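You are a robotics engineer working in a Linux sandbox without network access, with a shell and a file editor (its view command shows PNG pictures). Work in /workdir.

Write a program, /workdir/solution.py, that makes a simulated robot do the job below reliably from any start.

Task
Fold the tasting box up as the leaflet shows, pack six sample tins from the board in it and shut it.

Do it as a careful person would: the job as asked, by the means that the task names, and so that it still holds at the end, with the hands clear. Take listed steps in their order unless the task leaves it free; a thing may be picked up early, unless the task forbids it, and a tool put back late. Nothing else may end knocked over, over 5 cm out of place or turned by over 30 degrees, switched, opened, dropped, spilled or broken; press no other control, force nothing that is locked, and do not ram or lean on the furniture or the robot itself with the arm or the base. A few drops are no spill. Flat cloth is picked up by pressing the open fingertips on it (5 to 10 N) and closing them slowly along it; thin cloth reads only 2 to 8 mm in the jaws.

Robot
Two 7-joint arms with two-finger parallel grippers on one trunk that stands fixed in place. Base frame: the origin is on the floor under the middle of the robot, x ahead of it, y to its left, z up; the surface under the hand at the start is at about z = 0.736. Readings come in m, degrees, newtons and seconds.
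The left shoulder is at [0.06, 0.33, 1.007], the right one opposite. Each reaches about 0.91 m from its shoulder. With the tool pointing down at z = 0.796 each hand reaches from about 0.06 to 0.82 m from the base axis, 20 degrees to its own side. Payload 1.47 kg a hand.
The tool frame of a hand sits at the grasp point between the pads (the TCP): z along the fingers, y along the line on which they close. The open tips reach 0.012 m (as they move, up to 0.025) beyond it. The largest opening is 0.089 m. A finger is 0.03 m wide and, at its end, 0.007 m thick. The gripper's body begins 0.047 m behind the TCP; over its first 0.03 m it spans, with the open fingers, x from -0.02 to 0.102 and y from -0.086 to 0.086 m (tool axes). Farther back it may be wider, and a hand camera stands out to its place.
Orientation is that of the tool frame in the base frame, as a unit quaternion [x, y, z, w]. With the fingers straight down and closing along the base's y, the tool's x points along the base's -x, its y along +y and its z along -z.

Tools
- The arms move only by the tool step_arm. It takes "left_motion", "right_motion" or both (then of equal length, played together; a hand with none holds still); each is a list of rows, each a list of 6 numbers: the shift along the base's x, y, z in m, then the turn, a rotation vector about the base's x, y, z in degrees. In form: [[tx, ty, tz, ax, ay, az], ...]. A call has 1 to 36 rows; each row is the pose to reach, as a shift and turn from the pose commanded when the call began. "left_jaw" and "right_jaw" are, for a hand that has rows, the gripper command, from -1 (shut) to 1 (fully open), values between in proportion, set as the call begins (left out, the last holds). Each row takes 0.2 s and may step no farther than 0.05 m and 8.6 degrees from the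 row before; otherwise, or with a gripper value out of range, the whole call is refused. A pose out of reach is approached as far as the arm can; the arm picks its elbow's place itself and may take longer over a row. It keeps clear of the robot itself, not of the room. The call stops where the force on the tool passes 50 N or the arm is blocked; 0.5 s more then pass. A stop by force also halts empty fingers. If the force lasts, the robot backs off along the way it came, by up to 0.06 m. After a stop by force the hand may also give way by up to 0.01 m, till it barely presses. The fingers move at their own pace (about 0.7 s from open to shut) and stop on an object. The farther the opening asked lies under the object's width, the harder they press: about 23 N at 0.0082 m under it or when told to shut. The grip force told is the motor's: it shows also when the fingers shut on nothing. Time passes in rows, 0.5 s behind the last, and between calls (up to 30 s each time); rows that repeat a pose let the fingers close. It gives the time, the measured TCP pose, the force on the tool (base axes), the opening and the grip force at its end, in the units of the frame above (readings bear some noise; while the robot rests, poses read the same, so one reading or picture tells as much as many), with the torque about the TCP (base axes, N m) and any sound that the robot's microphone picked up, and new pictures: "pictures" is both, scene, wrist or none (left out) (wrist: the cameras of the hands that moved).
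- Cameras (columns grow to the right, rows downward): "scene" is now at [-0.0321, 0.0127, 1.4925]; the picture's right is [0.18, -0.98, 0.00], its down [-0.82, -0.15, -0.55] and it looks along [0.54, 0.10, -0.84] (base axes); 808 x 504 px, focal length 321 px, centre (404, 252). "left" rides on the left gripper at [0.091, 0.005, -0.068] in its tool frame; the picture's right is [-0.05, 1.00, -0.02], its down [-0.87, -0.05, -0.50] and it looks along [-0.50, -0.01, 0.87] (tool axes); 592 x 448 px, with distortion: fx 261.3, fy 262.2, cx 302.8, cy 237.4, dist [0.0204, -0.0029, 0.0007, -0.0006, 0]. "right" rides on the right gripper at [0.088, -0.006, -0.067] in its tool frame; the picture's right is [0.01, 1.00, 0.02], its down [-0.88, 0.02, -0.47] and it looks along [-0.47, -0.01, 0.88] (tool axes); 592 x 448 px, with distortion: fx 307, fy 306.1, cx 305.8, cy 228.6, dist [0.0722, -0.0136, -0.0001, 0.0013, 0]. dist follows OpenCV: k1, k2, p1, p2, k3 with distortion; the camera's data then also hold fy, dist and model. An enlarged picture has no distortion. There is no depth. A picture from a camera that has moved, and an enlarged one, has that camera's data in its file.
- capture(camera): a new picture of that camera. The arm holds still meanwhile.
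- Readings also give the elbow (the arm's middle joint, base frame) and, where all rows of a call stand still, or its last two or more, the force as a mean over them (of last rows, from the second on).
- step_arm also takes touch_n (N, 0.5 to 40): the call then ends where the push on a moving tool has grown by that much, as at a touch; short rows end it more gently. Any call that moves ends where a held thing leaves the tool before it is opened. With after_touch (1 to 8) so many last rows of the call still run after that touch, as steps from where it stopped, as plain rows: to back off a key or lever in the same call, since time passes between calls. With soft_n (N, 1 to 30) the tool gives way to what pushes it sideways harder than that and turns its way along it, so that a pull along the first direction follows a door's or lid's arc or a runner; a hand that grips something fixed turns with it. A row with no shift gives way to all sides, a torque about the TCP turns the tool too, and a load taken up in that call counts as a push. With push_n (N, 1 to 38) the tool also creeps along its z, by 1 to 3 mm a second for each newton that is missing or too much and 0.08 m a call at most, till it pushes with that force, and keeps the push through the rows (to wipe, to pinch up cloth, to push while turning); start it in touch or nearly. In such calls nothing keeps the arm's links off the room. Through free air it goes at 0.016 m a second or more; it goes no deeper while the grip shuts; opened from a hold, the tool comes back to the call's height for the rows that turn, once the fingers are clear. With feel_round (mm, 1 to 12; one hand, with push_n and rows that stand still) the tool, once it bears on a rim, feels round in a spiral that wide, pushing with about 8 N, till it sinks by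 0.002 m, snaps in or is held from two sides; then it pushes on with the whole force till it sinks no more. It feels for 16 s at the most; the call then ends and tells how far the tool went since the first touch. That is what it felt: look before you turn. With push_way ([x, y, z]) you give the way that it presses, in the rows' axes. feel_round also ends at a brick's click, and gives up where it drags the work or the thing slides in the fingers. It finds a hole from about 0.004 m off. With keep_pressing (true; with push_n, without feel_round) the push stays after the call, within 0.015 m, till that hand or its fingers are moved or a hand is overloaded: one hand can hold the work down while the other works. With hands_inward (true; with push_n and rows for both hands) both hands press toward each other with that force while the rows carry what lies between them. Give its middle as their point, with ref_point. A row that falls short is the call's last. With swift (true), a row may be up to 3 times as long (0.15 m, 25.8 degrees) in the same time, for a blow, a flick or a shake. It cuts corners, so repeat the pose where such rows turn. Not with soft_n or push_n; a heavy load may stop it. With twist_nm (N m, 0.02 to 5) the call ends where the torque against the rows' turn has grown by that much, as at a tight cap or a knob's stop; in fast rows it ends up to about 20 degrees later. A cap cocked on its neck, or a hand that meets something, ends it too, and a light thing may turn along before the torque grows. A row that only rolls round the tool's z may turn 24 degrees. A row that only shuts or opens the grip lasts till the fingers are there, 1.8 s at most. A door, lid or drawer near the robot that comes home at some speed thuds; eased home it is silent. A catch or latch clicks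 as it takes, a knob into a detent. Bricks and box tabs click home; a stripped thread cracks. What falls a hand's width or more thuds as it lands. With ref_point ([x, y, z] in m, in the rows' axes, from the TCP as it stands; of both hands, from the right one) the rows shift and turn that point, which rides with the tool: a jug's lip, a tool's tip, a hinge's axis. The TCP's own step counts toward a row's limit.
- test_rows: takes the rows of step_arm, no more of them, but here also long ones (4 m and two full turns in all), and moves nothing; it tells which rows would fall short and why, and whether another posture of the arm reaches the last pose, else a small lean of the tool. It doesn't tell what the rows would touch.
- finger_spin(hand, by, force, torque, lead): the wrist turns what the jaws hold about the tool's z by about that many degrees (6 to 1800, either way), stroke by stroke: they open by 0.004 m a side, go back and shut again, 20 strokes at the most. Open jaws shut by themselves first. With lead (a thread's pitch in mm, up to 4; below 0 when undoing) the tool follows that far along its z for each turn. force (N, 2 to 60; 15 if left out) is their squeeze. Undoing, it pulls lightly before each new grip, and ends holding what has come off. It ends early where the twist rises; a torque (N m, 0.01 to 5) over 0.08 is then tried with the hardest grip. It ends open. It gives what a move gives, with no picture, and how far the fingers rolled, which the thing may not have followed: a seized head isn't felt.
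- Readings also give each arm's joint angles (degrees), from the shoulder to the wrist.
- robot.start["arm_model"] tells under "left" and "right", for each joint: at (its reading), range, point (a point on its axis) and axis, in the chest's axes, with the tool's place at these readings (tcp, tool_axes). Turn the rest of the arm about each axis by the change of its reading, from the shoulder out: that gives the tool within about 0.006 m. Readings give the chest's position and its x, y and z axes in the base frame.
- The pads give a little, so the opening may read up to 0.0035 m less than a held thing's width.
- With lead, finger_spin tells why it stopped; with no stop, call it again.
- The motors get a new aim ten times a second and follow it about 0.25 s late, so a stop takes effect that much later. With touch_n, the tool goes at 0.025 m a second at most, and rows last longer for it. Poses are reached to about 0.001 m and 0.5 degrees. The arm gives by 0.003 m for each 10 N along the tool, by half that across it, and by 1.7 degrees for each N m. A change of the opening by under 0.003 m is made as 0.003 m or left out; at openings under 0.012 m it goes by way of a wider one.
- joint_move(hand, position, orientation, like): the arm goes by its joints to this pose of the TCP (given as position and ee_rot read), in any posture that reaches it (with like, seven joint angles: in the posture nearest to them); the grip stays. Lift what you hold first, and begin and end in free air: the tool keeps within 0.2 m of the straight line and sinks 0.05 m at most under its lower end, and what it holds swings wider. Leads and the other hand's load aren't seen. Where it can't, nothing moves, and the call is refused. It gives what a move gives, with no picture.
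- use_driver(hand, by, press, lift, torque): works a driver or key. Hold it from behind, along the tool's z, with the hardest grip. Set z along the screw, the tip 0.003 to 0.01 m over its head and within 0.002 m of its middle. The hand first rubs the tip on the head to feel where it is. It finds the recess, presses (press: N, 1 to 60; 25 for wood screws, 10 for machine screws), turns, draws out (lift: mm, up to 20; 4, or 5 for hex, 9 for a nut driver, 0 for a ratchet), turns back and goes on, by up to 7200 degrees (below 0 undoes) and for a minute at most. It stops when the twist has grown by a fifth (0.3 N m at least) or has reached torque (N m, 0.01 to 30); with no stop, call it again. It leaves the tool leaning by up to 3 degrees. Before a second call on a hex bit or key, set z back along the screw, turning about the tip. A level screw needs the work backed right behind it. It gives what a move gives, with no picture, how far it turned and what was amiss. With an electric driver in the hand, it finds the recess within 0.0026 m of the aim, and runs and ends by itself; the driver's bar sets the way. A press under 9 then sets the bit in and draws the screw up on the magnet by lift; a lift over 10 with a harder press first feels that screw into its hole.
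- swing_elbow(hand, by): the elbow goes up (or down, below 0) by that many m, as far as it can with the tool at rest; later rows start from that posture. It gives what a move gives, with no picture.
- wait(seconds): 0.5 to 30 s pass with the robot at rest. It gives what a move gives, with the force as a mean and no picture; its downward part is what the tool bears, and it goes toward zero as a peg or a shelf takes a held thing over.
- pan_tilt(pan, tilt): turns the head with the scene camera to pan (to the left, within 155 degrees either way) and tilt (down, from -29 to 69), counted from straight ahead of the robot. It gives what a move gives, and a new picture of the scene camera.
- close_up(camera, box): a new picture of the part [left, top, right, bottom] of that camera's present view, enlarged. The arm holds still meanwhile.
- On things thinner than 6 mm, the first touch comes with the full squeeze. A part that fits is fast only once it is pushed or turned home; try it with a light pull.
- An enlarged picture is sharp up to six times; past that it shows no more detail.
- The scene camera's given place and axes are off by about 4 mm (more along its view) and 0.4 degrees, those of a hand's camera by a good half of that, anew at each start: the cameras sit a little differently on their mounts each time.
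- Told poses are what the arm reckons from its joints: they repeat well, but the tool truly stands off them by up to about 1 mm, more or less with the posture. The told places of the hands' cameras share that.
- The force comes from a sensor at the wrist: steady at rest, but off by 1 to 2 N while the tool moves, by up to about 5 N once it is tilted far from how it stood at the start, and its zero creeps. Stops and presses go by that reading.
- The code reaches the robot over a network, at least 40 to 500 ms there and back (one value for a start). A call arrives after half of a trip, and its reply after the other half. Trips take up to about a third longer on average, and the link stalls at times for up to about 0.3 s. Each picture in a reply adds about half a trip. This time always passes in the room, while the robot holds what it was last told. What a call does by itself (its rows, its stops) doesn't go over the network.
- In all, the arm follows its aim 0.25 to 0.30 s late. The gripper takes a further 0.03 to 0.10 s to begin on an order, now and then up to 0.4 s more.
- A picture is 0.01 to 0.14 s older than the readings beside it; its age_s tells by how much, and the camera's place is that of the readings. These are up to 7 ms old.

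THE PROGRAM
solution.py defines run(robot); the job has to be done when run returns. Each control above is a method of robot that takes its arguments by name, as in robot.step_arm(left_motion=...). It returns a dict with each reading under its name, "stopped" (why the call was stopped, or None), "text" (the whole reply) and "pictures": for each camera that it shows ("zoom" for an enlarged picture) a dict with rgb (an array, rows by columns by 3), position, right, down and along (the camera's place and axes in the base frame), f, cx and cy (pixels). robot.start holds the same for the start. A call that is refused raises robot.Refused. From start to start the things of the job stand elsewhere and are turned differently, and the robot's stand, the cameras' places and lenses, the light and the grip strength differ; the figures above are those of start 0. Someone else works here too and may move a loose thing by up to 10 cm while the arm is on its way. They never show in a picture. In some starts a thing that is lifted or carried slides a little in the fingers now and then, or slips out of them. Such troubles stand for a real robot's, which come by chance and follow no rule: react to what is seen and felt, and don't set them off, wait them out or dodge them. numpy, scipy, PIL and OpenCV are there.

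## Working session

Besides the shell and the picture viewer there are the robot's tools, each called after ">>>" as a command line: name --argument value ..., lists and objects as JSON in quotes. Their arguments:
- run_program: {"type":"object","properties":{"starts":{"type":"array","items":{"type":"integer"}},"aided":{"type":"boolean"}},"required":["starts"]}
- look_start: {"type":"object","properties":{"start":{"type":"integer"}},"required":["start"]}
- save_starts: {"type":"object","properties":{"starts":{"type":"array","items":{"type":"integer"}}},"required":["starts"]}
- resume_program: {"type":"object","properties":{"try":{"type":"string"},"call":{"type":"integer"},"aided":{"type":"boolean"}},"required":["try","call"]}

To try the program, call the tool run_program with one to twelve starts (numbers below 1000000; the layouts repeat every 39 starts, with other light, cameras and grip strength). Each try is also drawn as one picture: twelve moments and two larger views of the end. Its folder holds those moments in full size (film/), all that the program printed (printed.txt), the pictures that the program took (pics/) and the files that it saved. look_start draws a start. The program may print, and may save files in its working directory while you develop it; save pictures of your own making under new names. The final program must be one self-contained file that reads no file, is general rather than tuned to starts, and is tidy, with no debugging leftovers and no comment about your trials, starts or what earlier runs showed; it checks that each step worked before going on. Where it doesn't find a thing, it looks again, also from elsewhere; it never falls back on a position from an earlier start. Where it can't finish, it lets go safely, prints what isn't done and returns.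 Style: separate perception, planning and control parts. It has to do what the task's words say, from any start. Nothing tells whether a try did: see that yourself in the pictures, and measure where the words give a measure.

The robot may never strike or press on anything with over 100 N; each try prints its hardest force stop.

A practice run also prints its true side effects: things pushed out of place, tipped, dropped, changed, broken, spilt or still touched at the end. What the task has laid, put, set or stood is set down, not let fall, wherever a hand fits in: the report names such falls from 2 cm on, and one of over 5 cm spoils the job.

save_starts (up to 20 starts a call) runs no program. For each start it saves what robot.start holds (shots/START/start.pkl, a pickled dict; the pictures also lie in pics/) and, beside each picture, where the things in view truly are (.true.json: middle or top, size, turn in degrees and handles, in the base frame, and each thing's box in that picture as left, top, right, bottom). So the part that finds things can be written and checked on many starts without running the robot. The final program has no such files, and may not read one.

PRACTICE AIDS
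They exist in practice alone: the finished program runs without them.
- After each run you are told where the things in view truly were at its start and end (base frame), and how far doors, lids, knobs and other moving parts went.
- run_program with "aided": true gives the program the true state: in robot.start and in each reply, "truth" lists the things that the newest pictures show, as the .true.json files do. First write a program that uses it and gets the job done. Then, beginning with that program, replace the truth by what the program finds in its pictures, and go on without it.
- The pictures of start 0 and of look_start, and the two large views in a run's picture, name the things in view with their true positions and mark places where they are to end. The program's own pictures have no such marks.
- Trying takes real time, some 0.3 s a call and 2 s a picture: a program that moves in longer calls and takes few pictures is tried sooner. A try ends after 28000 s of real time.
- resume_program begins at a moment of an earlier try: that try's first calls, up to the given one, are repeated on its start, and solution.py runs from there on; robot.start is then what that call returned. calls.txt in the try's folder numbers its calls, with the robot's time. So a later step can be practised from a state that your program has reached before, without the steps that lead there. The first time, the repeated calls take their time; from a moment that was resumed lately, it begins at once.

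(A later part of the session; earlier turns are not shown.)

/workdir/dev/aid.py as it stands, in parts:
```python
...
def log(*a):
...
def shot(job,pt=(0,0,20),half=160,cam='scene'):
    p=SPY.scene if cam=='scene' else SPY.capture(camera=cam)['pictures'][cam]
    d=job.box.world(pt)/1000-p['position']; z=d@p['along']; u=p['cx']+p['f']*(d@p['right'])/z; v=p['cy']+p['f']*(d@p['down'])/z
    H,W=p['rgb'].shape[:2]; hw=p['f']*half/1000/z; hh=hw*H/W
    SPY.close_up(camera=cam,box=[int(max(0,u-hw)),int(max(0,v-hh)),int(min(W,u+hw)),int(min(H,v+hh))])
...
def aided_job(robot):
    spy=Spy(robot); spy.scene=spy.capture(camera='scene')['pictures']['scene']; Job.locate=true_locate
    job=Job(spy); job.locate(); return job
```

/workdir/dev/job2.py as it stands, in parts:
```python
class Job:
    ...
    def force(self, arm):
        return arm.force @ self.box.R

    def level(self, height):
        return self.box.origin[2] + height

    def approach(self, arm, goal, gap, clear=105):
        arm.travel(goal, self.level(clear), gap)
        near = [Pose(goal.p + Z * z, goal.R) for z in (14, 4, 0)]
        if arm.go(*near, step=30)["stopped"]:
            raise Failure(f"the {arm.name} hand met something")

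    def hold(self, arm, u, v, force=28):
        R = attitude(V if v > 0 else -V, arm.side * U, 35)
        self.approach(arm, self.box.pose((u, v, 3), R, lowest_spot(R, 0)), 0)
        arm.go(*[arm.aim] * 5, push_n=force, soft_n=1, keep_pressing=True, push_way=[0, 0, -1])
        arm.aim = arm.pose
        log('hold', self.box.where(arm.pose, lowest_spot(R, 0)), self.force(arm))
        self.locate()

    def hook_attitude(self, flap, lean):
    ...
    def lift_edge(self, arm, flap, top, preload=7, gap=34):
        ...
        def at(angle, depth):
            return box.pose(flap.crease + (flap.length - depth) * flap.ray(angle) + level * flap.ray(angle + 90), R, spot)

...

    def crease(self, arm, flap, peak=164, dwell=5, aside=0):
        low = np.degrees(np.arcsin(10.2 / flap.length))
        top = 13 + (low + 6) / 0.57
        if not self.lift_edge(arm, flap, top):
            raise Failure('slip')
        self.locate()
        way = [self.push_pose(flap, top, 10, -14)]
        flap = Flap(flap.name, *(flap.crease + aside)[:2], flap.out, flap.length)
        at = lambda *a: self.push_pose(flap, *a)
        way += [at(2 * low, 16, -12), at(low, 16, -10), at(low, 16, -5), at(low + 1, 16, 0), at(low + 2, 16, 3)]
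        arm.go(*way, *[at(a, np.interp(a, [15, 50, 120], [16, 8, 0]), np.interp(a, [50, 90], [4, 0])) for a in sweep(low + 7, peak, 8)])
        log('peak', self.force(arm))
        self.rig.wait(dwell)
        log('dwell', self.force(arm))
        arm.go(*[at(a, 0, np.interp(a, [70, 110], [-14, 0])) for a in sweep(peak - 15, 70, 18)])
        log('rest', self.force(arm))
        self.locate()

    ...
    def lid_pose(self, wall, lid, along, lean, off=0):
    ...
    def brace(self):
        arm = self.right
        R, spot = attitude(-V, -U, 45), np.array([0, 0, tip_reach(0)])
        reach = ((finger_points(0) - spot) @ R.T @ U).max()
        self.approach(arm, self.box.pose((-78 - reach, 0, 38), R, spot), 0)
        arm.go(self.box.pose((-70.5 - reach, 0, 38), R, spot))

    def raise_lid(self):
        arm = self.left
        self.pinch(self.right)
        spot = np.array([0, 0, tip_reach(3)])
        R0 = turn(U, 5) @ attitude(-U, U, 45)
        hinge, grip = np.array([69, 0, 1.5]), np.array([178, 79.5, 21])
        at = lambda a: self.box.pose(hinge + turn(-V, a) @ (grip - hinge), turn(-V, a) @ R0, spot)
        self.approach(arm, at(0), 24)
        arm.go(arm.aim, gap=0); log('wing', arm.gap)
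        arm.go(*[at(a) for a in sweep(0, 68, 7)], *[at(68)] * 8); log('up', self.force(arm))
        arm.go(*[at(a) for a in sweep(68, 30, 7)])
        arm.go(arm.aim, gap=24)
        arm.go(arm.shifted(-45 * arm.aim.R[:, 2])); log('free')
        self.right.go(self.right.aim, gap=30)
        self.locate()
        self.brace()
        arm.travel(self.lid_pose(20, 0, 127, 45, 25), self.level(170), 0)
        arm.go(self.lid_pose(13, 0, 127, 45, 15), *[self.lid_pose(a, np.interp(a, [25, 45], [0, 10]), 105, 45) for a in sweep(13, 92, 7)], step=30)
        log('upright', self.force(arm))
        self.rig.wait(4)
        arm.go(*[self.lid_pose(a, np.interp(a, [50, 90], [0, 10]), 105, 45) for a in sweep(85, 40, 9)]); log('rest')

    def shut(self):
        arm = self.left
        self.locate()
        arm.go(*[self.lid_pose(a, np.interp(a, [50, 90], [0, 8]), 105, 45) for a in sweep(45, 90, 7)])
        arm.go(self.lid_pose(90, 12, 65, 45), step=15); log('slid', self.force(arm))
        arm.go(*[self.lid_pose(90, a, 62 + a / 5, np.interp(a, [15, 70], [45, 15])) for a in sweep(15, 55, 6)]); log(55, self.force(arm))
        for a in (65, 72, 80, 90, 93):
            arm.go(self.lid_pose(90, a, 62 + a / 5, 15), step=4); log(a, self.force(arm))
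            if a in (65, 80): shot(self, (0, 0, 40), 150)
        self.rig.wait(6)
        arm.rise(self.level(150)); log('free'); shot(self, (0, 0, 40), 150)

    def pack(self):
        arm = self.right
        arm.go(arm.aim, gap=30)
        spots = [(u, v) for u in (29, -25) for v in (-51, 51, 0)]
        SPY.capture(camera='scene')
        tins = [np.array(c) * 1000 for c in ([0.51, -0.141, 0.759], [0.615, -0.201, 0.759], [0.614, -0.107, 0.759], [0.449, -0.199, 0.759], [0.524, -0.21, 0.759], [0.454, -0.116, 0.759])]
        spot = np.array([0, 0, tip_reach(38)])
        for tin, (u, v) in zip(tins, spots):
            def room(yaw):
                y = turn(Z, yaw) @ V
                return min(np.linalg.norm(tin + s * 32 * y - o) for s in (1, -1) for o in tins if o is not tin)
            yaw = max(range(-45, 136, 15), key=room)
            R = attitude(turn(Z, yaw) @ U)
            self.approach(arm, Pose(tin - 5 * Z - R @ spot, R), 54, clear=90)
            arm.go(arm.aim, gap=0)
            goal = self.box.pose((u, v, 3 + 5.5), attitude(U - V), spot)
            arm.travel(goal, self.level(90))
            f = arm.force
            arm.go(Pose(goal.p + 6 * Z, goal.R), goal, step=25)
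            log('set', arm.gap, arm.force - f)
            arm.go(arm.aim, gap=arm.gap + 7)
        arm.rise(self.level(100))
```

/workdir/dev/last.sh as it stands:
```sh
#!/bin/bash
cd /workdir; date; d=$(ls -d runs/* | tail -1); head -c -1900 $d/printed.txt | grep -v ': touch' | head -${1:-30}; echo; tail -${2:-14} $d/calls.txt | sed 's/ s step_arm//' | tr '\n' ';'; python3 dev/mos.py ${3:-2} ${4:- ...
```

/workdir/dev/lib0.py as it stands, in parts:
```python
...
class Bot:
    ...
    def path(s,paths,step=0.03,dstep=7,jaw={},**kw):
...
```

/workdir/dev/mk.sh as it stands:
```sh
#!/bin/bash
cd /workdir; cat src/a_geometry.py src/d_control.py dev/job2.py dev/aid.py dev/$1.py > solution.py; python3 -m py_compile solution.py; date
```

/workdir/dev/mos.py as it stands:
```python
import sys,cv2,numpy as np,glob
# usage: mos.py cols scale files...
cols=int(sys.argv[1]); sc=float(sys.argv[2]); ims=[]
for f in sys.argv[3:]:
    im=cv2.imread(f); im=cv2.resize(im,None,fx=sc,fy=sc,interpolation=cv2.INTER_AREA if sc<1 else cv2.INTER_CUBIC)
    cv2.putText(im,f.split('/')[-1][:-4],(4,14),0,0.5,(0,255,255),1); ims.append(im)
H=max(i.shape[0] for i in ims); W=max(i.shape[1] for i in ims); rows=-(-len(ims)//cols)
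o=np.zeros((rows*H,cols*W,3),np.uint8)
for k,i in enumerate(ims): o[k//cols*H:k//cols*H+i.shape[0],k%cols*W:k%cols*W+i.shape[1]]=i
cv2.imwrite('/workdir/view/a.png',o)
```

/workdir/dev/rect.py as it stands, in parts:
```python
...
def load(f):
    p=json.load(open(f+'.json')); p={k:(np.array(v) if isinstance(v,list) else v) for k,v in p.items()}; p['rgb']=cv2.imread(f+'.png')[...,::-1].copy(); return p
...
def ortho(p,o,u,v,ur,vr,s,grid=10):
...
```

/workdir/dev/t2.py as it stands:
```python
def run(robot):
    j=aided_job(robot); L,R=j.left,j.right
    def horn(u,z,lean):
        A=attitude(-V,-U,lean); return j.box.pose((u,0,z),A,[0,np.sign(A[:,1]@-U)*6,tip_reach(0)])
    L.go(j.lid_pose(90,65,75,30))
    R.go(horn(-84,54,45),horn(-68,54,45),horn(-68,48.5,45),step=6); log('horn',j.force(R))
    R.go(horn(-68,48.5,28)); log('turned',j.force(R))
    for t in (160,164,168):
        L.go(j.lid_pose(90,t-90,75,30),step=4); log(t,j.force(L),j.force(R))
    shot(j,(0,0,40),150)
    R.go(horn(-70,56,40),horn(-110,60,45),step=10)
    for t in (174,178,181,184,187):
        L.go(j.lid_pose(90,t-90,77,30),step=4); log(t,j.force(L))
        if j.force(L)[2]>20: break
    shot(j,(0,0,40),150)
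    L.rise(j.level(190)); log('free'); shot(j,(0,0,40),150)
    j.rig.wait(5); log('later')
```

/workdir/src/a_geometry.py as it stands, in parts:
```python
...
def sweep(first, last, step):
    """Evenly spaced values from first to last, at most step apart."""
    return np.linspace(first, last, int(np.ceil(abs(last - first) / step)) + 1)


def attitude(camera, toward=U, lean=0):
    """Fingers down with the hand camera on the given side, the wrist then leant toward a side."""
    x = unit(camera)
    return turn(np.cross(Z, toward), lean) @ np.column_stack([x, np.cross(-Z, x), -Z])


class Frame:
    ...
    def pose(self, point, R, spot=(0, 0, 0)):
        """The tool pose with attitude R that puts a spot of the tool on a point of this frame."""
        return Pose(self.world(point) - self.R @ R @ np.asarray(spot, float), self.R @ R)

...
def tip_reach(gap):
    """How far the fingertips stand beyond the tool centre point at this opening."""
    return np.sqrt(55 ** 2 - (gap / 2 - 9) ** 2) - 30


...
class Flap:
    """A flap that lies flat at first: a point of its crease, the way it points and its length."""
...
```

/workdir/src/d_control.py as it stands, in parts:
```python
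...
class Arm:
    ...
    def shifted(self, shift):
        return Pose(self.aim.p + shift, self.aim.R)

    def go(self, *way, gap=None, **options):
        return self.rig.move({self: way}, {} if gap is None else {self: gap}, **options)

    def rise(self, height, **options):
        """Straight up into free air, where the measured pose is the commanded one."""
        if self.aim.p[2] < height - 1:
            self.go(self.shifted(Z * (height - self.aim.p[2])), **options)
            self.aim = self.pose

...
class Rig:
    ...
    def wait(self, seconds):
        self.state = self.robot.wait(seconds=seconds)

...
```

View /workdir/view/a.png

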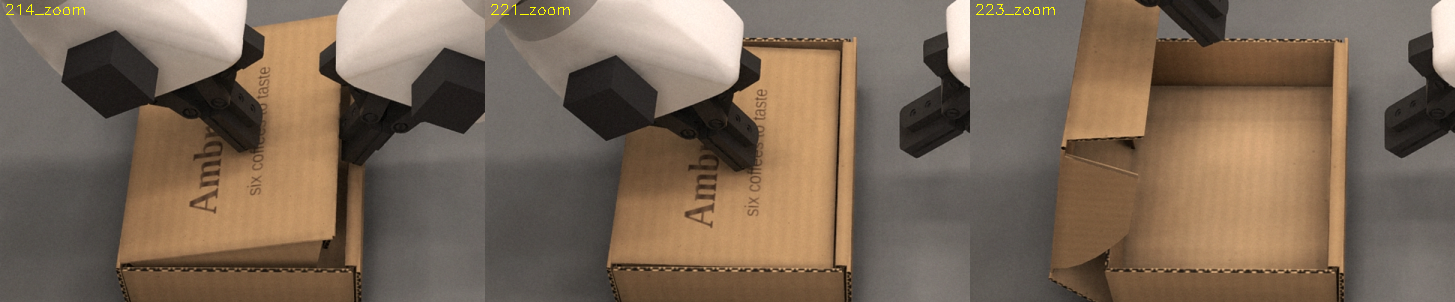

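```bash
cd /workdir
python3 - <<'E'
s=open('dev/job2.py').read()
s=s.replace('''        self.right.go(self.right.aim, gap=30)
        self.locate()
        self.brace()
''','''        self.locate()
''')
i=s.index("    def shut(self):"); k=s.index("    def pack(self):")
s=s[:i]+'''    def horn(self, u, z, lean):
        A = attitude(-V, -U, lean)
        return self.box.pose((u, 0, z), A, [0, np.sign(A[:, 1] @ -U) * 6, tip_reach(0)])

    def shut(self):
        arm, R = self.left, self.right
        R.go(R.aim, gap=30)
        self.locate()
        self.approach(R, self.horn(-68, 52, 50), 0)
        R.go(self.horn(-68, 44, 50), step=4); log('horn', self.force(R))
        arm.go(*[self.lid_pose(a, np.interp(a, [50, 90], [0, 8]), 105, 45) for a in sweep(45, 90, 7)])
        arm.go(self.lid_pose(90, 12, 65, 45), step=15); log('slid', self.force(arm))
        for a0, a1 in ((15, 30), (36, 48), (54, 63)):
            arm.go(*[self.lid_pose(90, a, 62 + a / 5, np.interp(a, [15, 70], [45, 30])) for a in sweep(a0, a1, 6)]); log(a1, self.force(arm))
        shot(self, (0, 0, 40), 150)
        self.finish()

    def finish(self):
        L, R = self.left, self.right
        R.go(self.horn(-68, 44, 30), angle=4); log('turned', self.force(R))
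        for t in (160, 166):
            L.go(self.lid_pose(90, t - 90, 75, 30), step=4); log(t, self.force(L), self.force(R))
        shot(self, (0, 0, 40), 150)
        R.go(self.horn(-70, 56, 40), self.horn(-110, 60, 45), step=10)
        for t in (174, 180, 184, 187):
            L.go(self.lid_pose(90, t - 90, 77, 30), step=4); log(t, self.force(L))
            if self.force(L)[2] > 20: break
        self.rig.wait(8); log('dwell')
        L.go(L.shifted(30 * Z), step=3); log('eased'); shot(self, (0, 0, 40), 150)
        L.rise(self.level(190)); log('free')
        self.rig.wait(5); log('later'); shot(self, (0, 0, 40), 150)

'''+s[k:]
s=s.replace("        if not self.lift_edge(arm, flap, top):\n","        if not skip and not self.lift_edge(arm, flap, top):\n").replace("aside=0):","aside=0, skip=False):")
s=s.replace("        self.rig.wait(dwell)\n        log('dwell', self.force(arm))\n        arm.go(*[at(a, 0, np.interp(a, [70, 110], [-14, 0])) for a in sweep(peak - 15, 70, 18)])",
"        if dwell: self.rig.wait(dwell)\n        end = 0.57 * (peak - 13) - 12\n        arm.go(*[at(a, 0, np.interp(a, [end, end + 40], [-14, 0])) for a in sweep(peak - 15, end, 18)])")
open('dev/job2.py','w').write(s)
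open('dev/t2.py','w').write('''def run(robot):
    j=aided_job(robot); L,R=j.left,j.right
    j.crease(L,Flap('tuck',245,25,U,41),peak=135,dwell=0,aside=-50*V,skip=True)
    L.rise(j.level(120)); R.rise(j.level(105)); j.locate()
    j.raise_lid()
    j.shut()
''')
E
dev/mk.sh t2
```

```text
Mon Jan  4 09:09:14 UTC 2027
```

>>> resume_program --try "036_start17" --call 127 --aided true

```text
start 17: the program ran to its end; ended at 336 s after 47 calls; force stops 0; side effects: taster flap is still touched; picture: runs/042_start17/film.png
truly, at the start (base frame, m): tasting box middle [0.501, 0.084, 0.74], turned -85.0 degrees; sample tin middle [0.51, -0.141, 0.759], turned -31.0 degrees; tasting box inside top [0.503, 0.084, 0.741], turned -85.0 degrees; sample tin middle [0.615, -0.201, 0.759], turned 136.0 degrees; sample tin middle [0.614, -0.107, 0.759], turned -89.0 degrees; sample tin middle [0.449, -0.199, 0.759], turned 122.0 degrees; sample tin middle [0.524, -0.21, 0.759], turned -144.0 degrees; sample tin middle [0.454, -0.116, 0.759], turned 71.0 degrees; tasting box front wall middle [0.408, 0.075, 0.74], turned to -0.0 degrees (shut 90.0, open 0.0); board middle [0.527, -0.163, 0.744], turned -84.0 degrees; tasting box wall top middle [0.381, 0.073, 0.74], turned to -0.0 degrees (shut 90.0, open 0.0); tasting box left front ear middle [0.397, 0.185, 0.74], turned to -0.0 degrees (shut 90.0, open 0.0); tasting box left side middle [0.492, 0.194, 0.74], turned to 0.0 degrees (shut 90.0, open 0.0); tasting box inner wall middle [0.354, 0.071, 0.74], turned to 0.0 degrees (shut 90.0, open 0.0); tasting box back wall middle [0.594, 0.092, 0.74], turned to -0.0 degrees (shut 90.0, open 0.0); tasting box right front ear middle [0.416, -0.035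, 0.74], turned to -0.0 degrees (shut 90.0, open 0.0)
truly, at the end (base frame, m): tasting box middle [0.487, 0.069, 0.74], turned -1.0 degrees; sample tin middle [0.51, -0.141, 0.759], turned -31.0 degrees; tasting box inside top [0.487, 0.07, 0.742], turned -1.0 degrees; sample tin middle [0.615, -0.201, 0.759], turned 136.0 degrees; sample tin middle [0.614, -0.107, 0.759], turned -89.0 degrees; sample tin middle [0.449, -0.199, 0.759], turned 122.0 degrees; sample tin middle [0.524, -0.21, 0.759], turned -144.0 degrees; sample tin middle [0.454, -0.116, 0.759], turned 71.0 degrees; tasting box lid flap middle [0.487, 0.078, 0.903], turned to 29.3 degrees (shut 90.0, open 0.0); tasting box wall top middle [0.486, 0.003, 0.788], turned to 87.3 degrees (shut 90.0, open 0.0); tasting box front wall middle [0.486, -0.001, 0.764], turned to 89.4 degrees (shut 90.0, open 0.0); tasting box inner wall middle [0.486, 0.006, 0.765], turned to 91.8 degrees (shut 90.0, open 0.0); tasting box left front ear middle [0.429, 0.004, 0.764], turned to 89.6 degrees (shut 90.0, open 0.0); tasting box lid middle [0.488, 0.128, 0.838], turned to 58.3 degrees (shut 90.0, open 0.0); tasting box left lid wing middle [0.407, 0.112, 0.831], turned to 94.7 degrees (shut 90.0, open 0.0); tasting box right lid wing middle [0.568, 0.11, 0.831], turned to 95.3 degrees (shut 90.0, open 0.0)
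truly, parts that move: tasting box front wall turns from 90 (shut) to 0 (open) degrees: -0 at the start, -0 to 90.5 on the way, 89.4 at the end; tasting box wall top turns from 90 (shut) to 0 (open) degrees: -0 at the start, -0 to 89.7 on the way, 87.3 at the end; tasting box left front ear turns from 90 (shut) to 0 (open) degrees: -0 at the start, -0 to 90 on the way, 89.6 at the end; tasting box left side turns from 90 (shut) to 0 (open) degrees: 0 at the start, 0 to 91.6 on the way, 90.3 at the end; tasting box inner wall turns from 90 (shut) to 0 (open) degrees: 0 at the start, 0 to 92.2 on the way, 91.8 at the end; tasting box back wall turns from 90 (shut) to 0 (open) degrees: -0 at the start, -0.1 to 90.5 on the way, 85.5 at the end; tasting box right front ear turns from 90 (shut) to 0 (open) degrees: -0 at the start, -0 to -0 on the way, -0 at the end; tasting box right side turns from 90 (shut) to 0 (open) degrees: 90.4 at the start, 90.1 to 91.7 on the way, 90.1 at the end
258 peak [2.9 0.9 0.8]  lid flap=140 Lw=96 Lbe=101 Rbe=84 Rw=95 Ls=92 box(0.487, 0.088, -1.0, 0)
259 rest [-0.7  0.3 -0.2]  lid flap=70
268 pinch 9.6  Lbe=84 top=89 in=92 fw=90 Lfe=90 Rs=92 box(0.486, 0.084, -1.0, 0)
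272 wing 3.2  Lw=95
276 up [ 1.8  1.8 -0.3]  lid=5 Rs=90 box(0.487, 0.082, -1.0, 0)
280 free  lid=0 box(0.486, 0.084, -1.0, 0)
288 upright [ 0.6  0.7 -0.6]  lid=11 Ls=90 fw=90 box(0.486, 0.084, -1.0, 1)
294 rest  lid=0 fw=90 box(0.486, 0.084, -1.0, 0)
300 horn [-0.8  1.8 10. ]  top=87
304 slid [1.1 0.8 0.4]  lid=11
306 30 [ 1.5 -0.5  0.6]  lid=28 fw=90 box(0.486, 0.084, -1.0, 2)
307 48 [0.9 0.1 0.6]  lid=47 box(0.487, 0.084, -1.0, 1)
308 63 [2.4 0.6 1.7]  lid=62 fw=90 box(0.487, 0.084, -1.0, 0)
310 turned [-1.9  0.4  8.3]  lid flap=86 lid=59
311 160 [12.4 10.7 25.5] [-3.5  0.2  7.7]  box(0.488, 0.083, -1.0, 0)
312 166 [15.7 14.7 39.8] [-4.7 -2.1  6.6]  box(0.489, 0.082, -1.0, 0)
315 174 [0.2 0.6 1.5]  lid flap=39 lid=83 bw=90 box(0.487, 0.079, -2.0, 0)
316 180 [-0.1  3.2  7. ]  lid flap=29 lid=86
317 184 [ 1.1  5.7 13. ]  lid flap=9 lid=88
318 187 [ 1.6  5.9 19.2]  lid flap=4 box(0.488, 0.079, -2.0, 0)
327 dwell  box(0.489, 0.079, -2.0, 0)
329 eased  lid flap=26 lid=76 bw=86 box(0.488, 0.072, -2.0, 0)
330 free  lid flap=28 lid=58 box(0.487, 0.069, -1.0, 0)
336 later  lid flap=29
```

```bash
cd /workdir && dev/last.sh 8 28 2 0.7
```

```text
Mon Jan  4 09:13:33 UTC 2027

147 292.4 s wait;148 294.2;149 295.2;150 296.3;151 297.6;152 299.0;153 300.0;154 303.0;155 304.2;156 305.6;157 306.8;158 308.0;159 308.0 s close_up;160 309.8;161 311.0;162 312.0;163 312.0 s close_up;164 314.1;165 315.2;166 316.2;167 317.3;168 318.1;169 326.6 s wait;170 329.2;171 329.3 s close_up;172 330.5;173 336.1 s wait;174 336.1 s close_up;
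```

View /workdir/view/a.png

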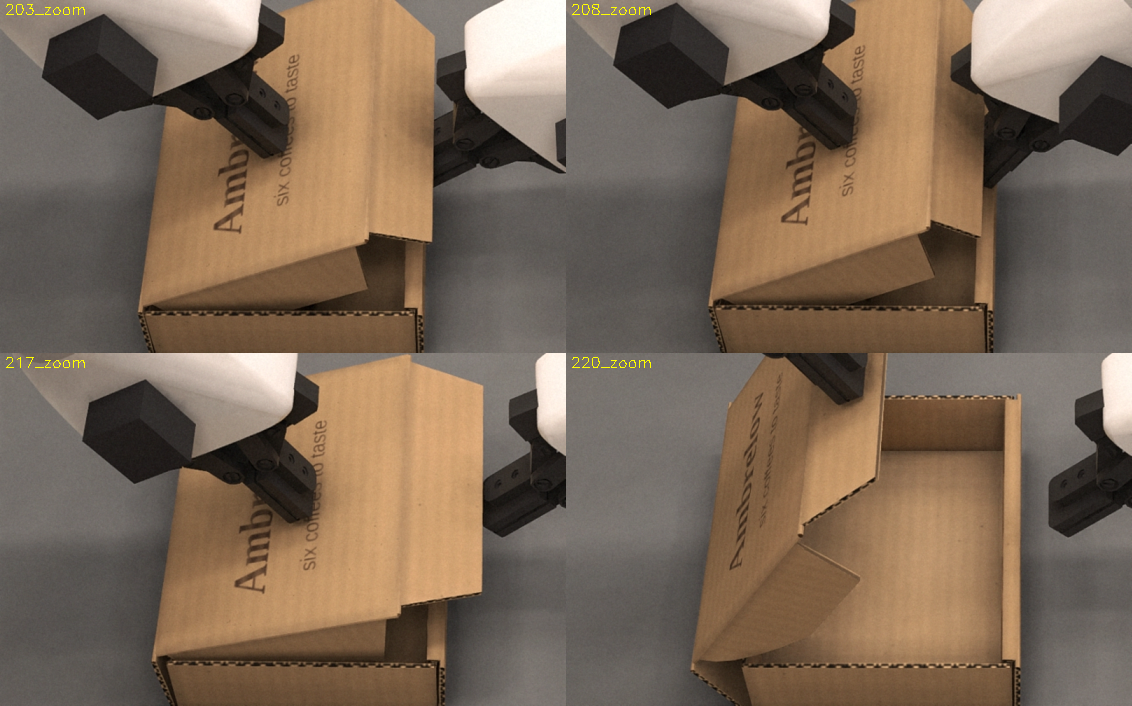

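```bash
cd /workdir
sed -i 's/peak=135/peak=159/' dev/t2.py; dev/mk.sh t2
```

```text
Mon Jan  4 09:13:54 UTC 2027
```

>>> resume_program --try "036_start17" --call 127 --aided true

```text
start 17: the program ran to its end; ended at 335 s after 47 calls; force stops 0; side effects: none; picture: runs/043_start17/film.png
truly, at the start (base frame, m): tasting box middle [0.501, 0.084, 0.74], turned -85.0 degrees; sample tin middle [0.51, -0.141, 0.759], turned -31.0 degrees; tasting box inside top [0.503, 0.084, 0.741], turned -85.0 degrees; sample tin middle [0.615, -0.201, 0.759], turned 136.0 degrees; sample tin middle [0.614, -0.107, 0.759], turned -89.0 degrees; sample tin middle [0.449, -0.199, 0.759], turned 122.0 degrees; sample tin middle [0.524, -0.21, 0.759], turned -144.0 degrees; sample tin middle [0.454, -0.116, 0.759], turned 71.0 degrees; tasting box front wall middle [0.408, 0.075, 0.74], turned to -0.0 degrees (shut 90.0, open 0.0); board middle [0.527, -0.163, 0.744], turned -84.0 degrees; tasting box wall top middle [0.381, 0.073, 0.74], turned to -0.0 degrees (shut 90.0, open 0.0); tasting box left front ear middle [0.397, 0.185, 0.74], turned to -0.0 degrees (shut 90.0, open 0.0); tasting box left side middle [0.492, 0.194, 0.74], turned to 0.0 degrees (shut 90.0, open 0.0); tasting box inner wall middle [0.354, 0.071, 0.74], turned to 0.0 degrees (shut 90.0, open 0.0); tasting box back wall middle [0.594, 0.092, 0.74], turned to -0.0 degrees (shut 90.0, open 0.0); tasting box right front ear middle [0.416, -0.035, 0.74], turned to -0.0 degrees (shut 90.0, open 0.0)
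truly, at the end (base frame, m): tasting box middle [0.488, 0.081, 0.74], turned -1.0 degrees; sample tin middle [0.51, -0.141, 0.759], turned -31.0 degrees; sample tin middle [0.449, -0.199, 0.759], turned 122.0 degrees; sample tin middle [0.524, -0.21, 0.759], turned -144.0 degrees; sample tin middle [0.454, -0.116, 0.759], turned 71.0 degrees; tasting box wall top middle [0.487, 0.015, 0.788], turned to 87.3 degrees (shut 90.0, open 0.0); tasting box front wall middle [0.486, 0.012, 0.764], turned to 89.4 degrees (shut 90.0, open 0.0); tasting box lid flap middle [0.487, 0.023, 0.773], turned to 88.4 degrees (shut 90.0, open 0.0); tasting box inner wall middle [0.487, 0.019, 0.765], turned to 91.9 degrees (shut 90.0, open 0.0); tasting box left front ear middle [0.429, 0.016, 0.764], turned to 89.6 degrees (shut 90.0, open 0.0); tasting box lid middle [0.488, 0.088, 0.79], turned to 90.9 degrees (shut 90.0, open 0.0); board middle [0.527, -0.163, 0.744], turned -84.0 degrees; tasting box left lid wing middle [0.407, 0.086, 0.772], turned to 94.6 degrees (shut 90.0, open 0.0); tasting box right lid wing middle [0.568, 0.083, 0.772], turned to 95.3 degrees (shut 90.0, open 0.0); tasting box left side middle [0.401, 0.083, 0.764], turned to 90.0 degrees (shut 90.0, open 0.0); tasting box right side middle [0.574, 0.079, 0.764], turned to 90.1 degrees (shut 90.0, open 0.0)
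truly, parts that move: tasting box front wall turns from 90 (shut) to 0 (open) degrees: -0 at the start, -0 to 90.5 on the way, 89.4 at the end; tasting box wall top turns from 90 (shut) to 0 (open) degrees: -0 at the start, -0 to 88.6 on the way, 87.3 at the end; tasting box left front ear turns from 90 (shut) to 0 (open) degrees: -0 at the start, -0 to 89.6 on the way, 89.6 at the end; tasting box left side turns from 90 (shut) to 0 (open) degrees: 0 at the start, 0 to 91.6 on the way, 90 at the end; tasting box inner wall turns from 90 (shut) to 0 (open) degrees: 0 at the start, 0 to 92 on the way, 91.9 at the end; tasting box back wall turns from 90 (shut) to 0 (open) degrees: -0 at the start, -0.1 to 90.5 on the way, 87.2 at the end; tasting box right front ear turns from 90 (shut) to 0 (open) degrees: -0 at the start, -0 to -0 on the way, -0 at the end; tasting box lid flap turns from 90 (shut) to 0 (open) degrees: 41.9 at the start, 41.9 to 162.7 on the way, 88.4 at the end
258 peak [1.8 0.5 1.7]  lid flap=163 Lw=96 Lbe=101 Rw=95 Ls=92 top=88 fw=89 box(0.488, 0.088, -1.0, 0)
260 rest [-0.2  0.6  0. ]  lid flap=83
268 pinch 9.6  Lbe=84 box(0.486, 0.084, -1.0, 0)
273 wing 2.8  Lw=95
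278 up [ 2.   1.9 -0.1]  lid=6 bw=63 Lbe=88 Ls=90 box(0.487, 0.082, -1.0, 0)
282 free  lid=0 bw=25 Lbe=84 box(0.486, 0.084, -1.0, 0)
288 upright [0.2 0.2 0.1]  lid=11 bw=90 Lbe=90 fw=90 box(0.486, 0.084, -1.0, 1)
294 rest  lid=1 bw=43 Lbe=86 fw=90 box(0.486, 0.084, -1.0, 0)
300 horn [-0.2  1.2  9.7]  top=87 box(0.487, 0.084, -1.0, 0)
303 slid [0.6 0.5 1.1]  lid=11 bw=90 Lbe=90
305 30 [1.4 0.  0.9]  lid=28 fw=90 box(0.487, 0.084, -1.0, 2)
306 48 [ 1.5 -0.1  0.6]  lid=48
307 63 [1.2 1.1 2. ]  lid=62 fw=89 box(0.487, 0.084, -1.0, 0)
309 turned [-0.8  2.   7.9]  lid flap=95 lid=61 in=92 Lfe=90
310 160 [0.5 0.8 2.2] [-1.1  1.   7.7]  lid flap=106 lid=69 box(0.488, 0.084, -1.0, 0)
311 166 [1.6 1.2 3.8] [-1.1  0.7  7.5]  lid flap=109 lid=74
314 174 [-0.3  0.4  1. ]  lid flap=95 lid=83 box(0.488, 0.081, -1.0, 0)
315 180 [-0.8  0.4  1.2]  lid flap=90 lid=90
316 184 [-0.2  1.5  3.5]  lid flap=88 lid=92
317 187 [ 1.1  4.5 10.2] 
326 dwell  box(0.489, 0.081, -1.0, 0)
328 eased  lid=91 bw=87 box(0.488, 0.081, -1.0, 0)
330 free  Rs=90
335 later
```

```bash
cd /workdir
python3 - <<'E'
import json,cv2,numpy as np,sys
sys.path.insert(0,'dev'); from rect import *
for c in ('scene','left','right'):
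    P=[load(f'shots/{s}/pics/000_{c}') for s in range(40)]
    print(c,sorted({(int(p['f']),)+p['rgb'].shape[:2] for p in P})[::3], 'dist' in P[0], sum('dist' in p for p in P))
print(np.ptp([p['position'] for p in [load(f'shots/{s}/pics/000_scene') for s in range(40)]],axis=0))
ims=[]
for s in range(40):
    p=load(f'shots/{s}/pics/000_scene')
    T=[t for c in ('scene','left','right') for t in json.load(open(f'shots/{s}/pics/000_{c}.true.json'))['things']]
    b=[t for t in T if t['name']=='board'][0]
    ims.append(ortho(p,np.array(b['centre'])+[0,0,.026],np.array([0,-1,0]),np.array([-1,0,0]),(-120,120),(-140,140),0.6,0))
cv2.imwrite('view/a.png',np.vstack([np.hstack(ims[i:i+10]) for i in range(0,40,10)]))
E
```

```text
scene [(302, 504, 808), (317, 504, 808), (329, 504, 808), (338, 504, 808), (342, 504, 808), (354, 504, 808), (365, 504, 808), (374, 504, 808), (390, 504, 808), (399, 504, 808), (406, 504, 808), (416, 504, 808)] False 0
left [(255, 448, 592), (260, 448, 592), (264, 448, 592), (268, 448, 592), (272, 448, 592), (279, 448, 592), (285, 448, 592), (290, 448, 592), (307, 448, 592), (310, 448, 592)] True 40
right [(244, 448, 592), (254, 448, 592), (261, 448, 592), (268, 448, 592), (273, 448, 592), (277, 448, 592), (283, 448, 592), (292, 448, 592), (301, 448, 592), (310, 448, 592)] True 40
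[0.0151 0.0595 0.014 ]Traceback (most recent call last):
  File "<stdin>", line 11, in <module>
IndexError: list index out of range
```

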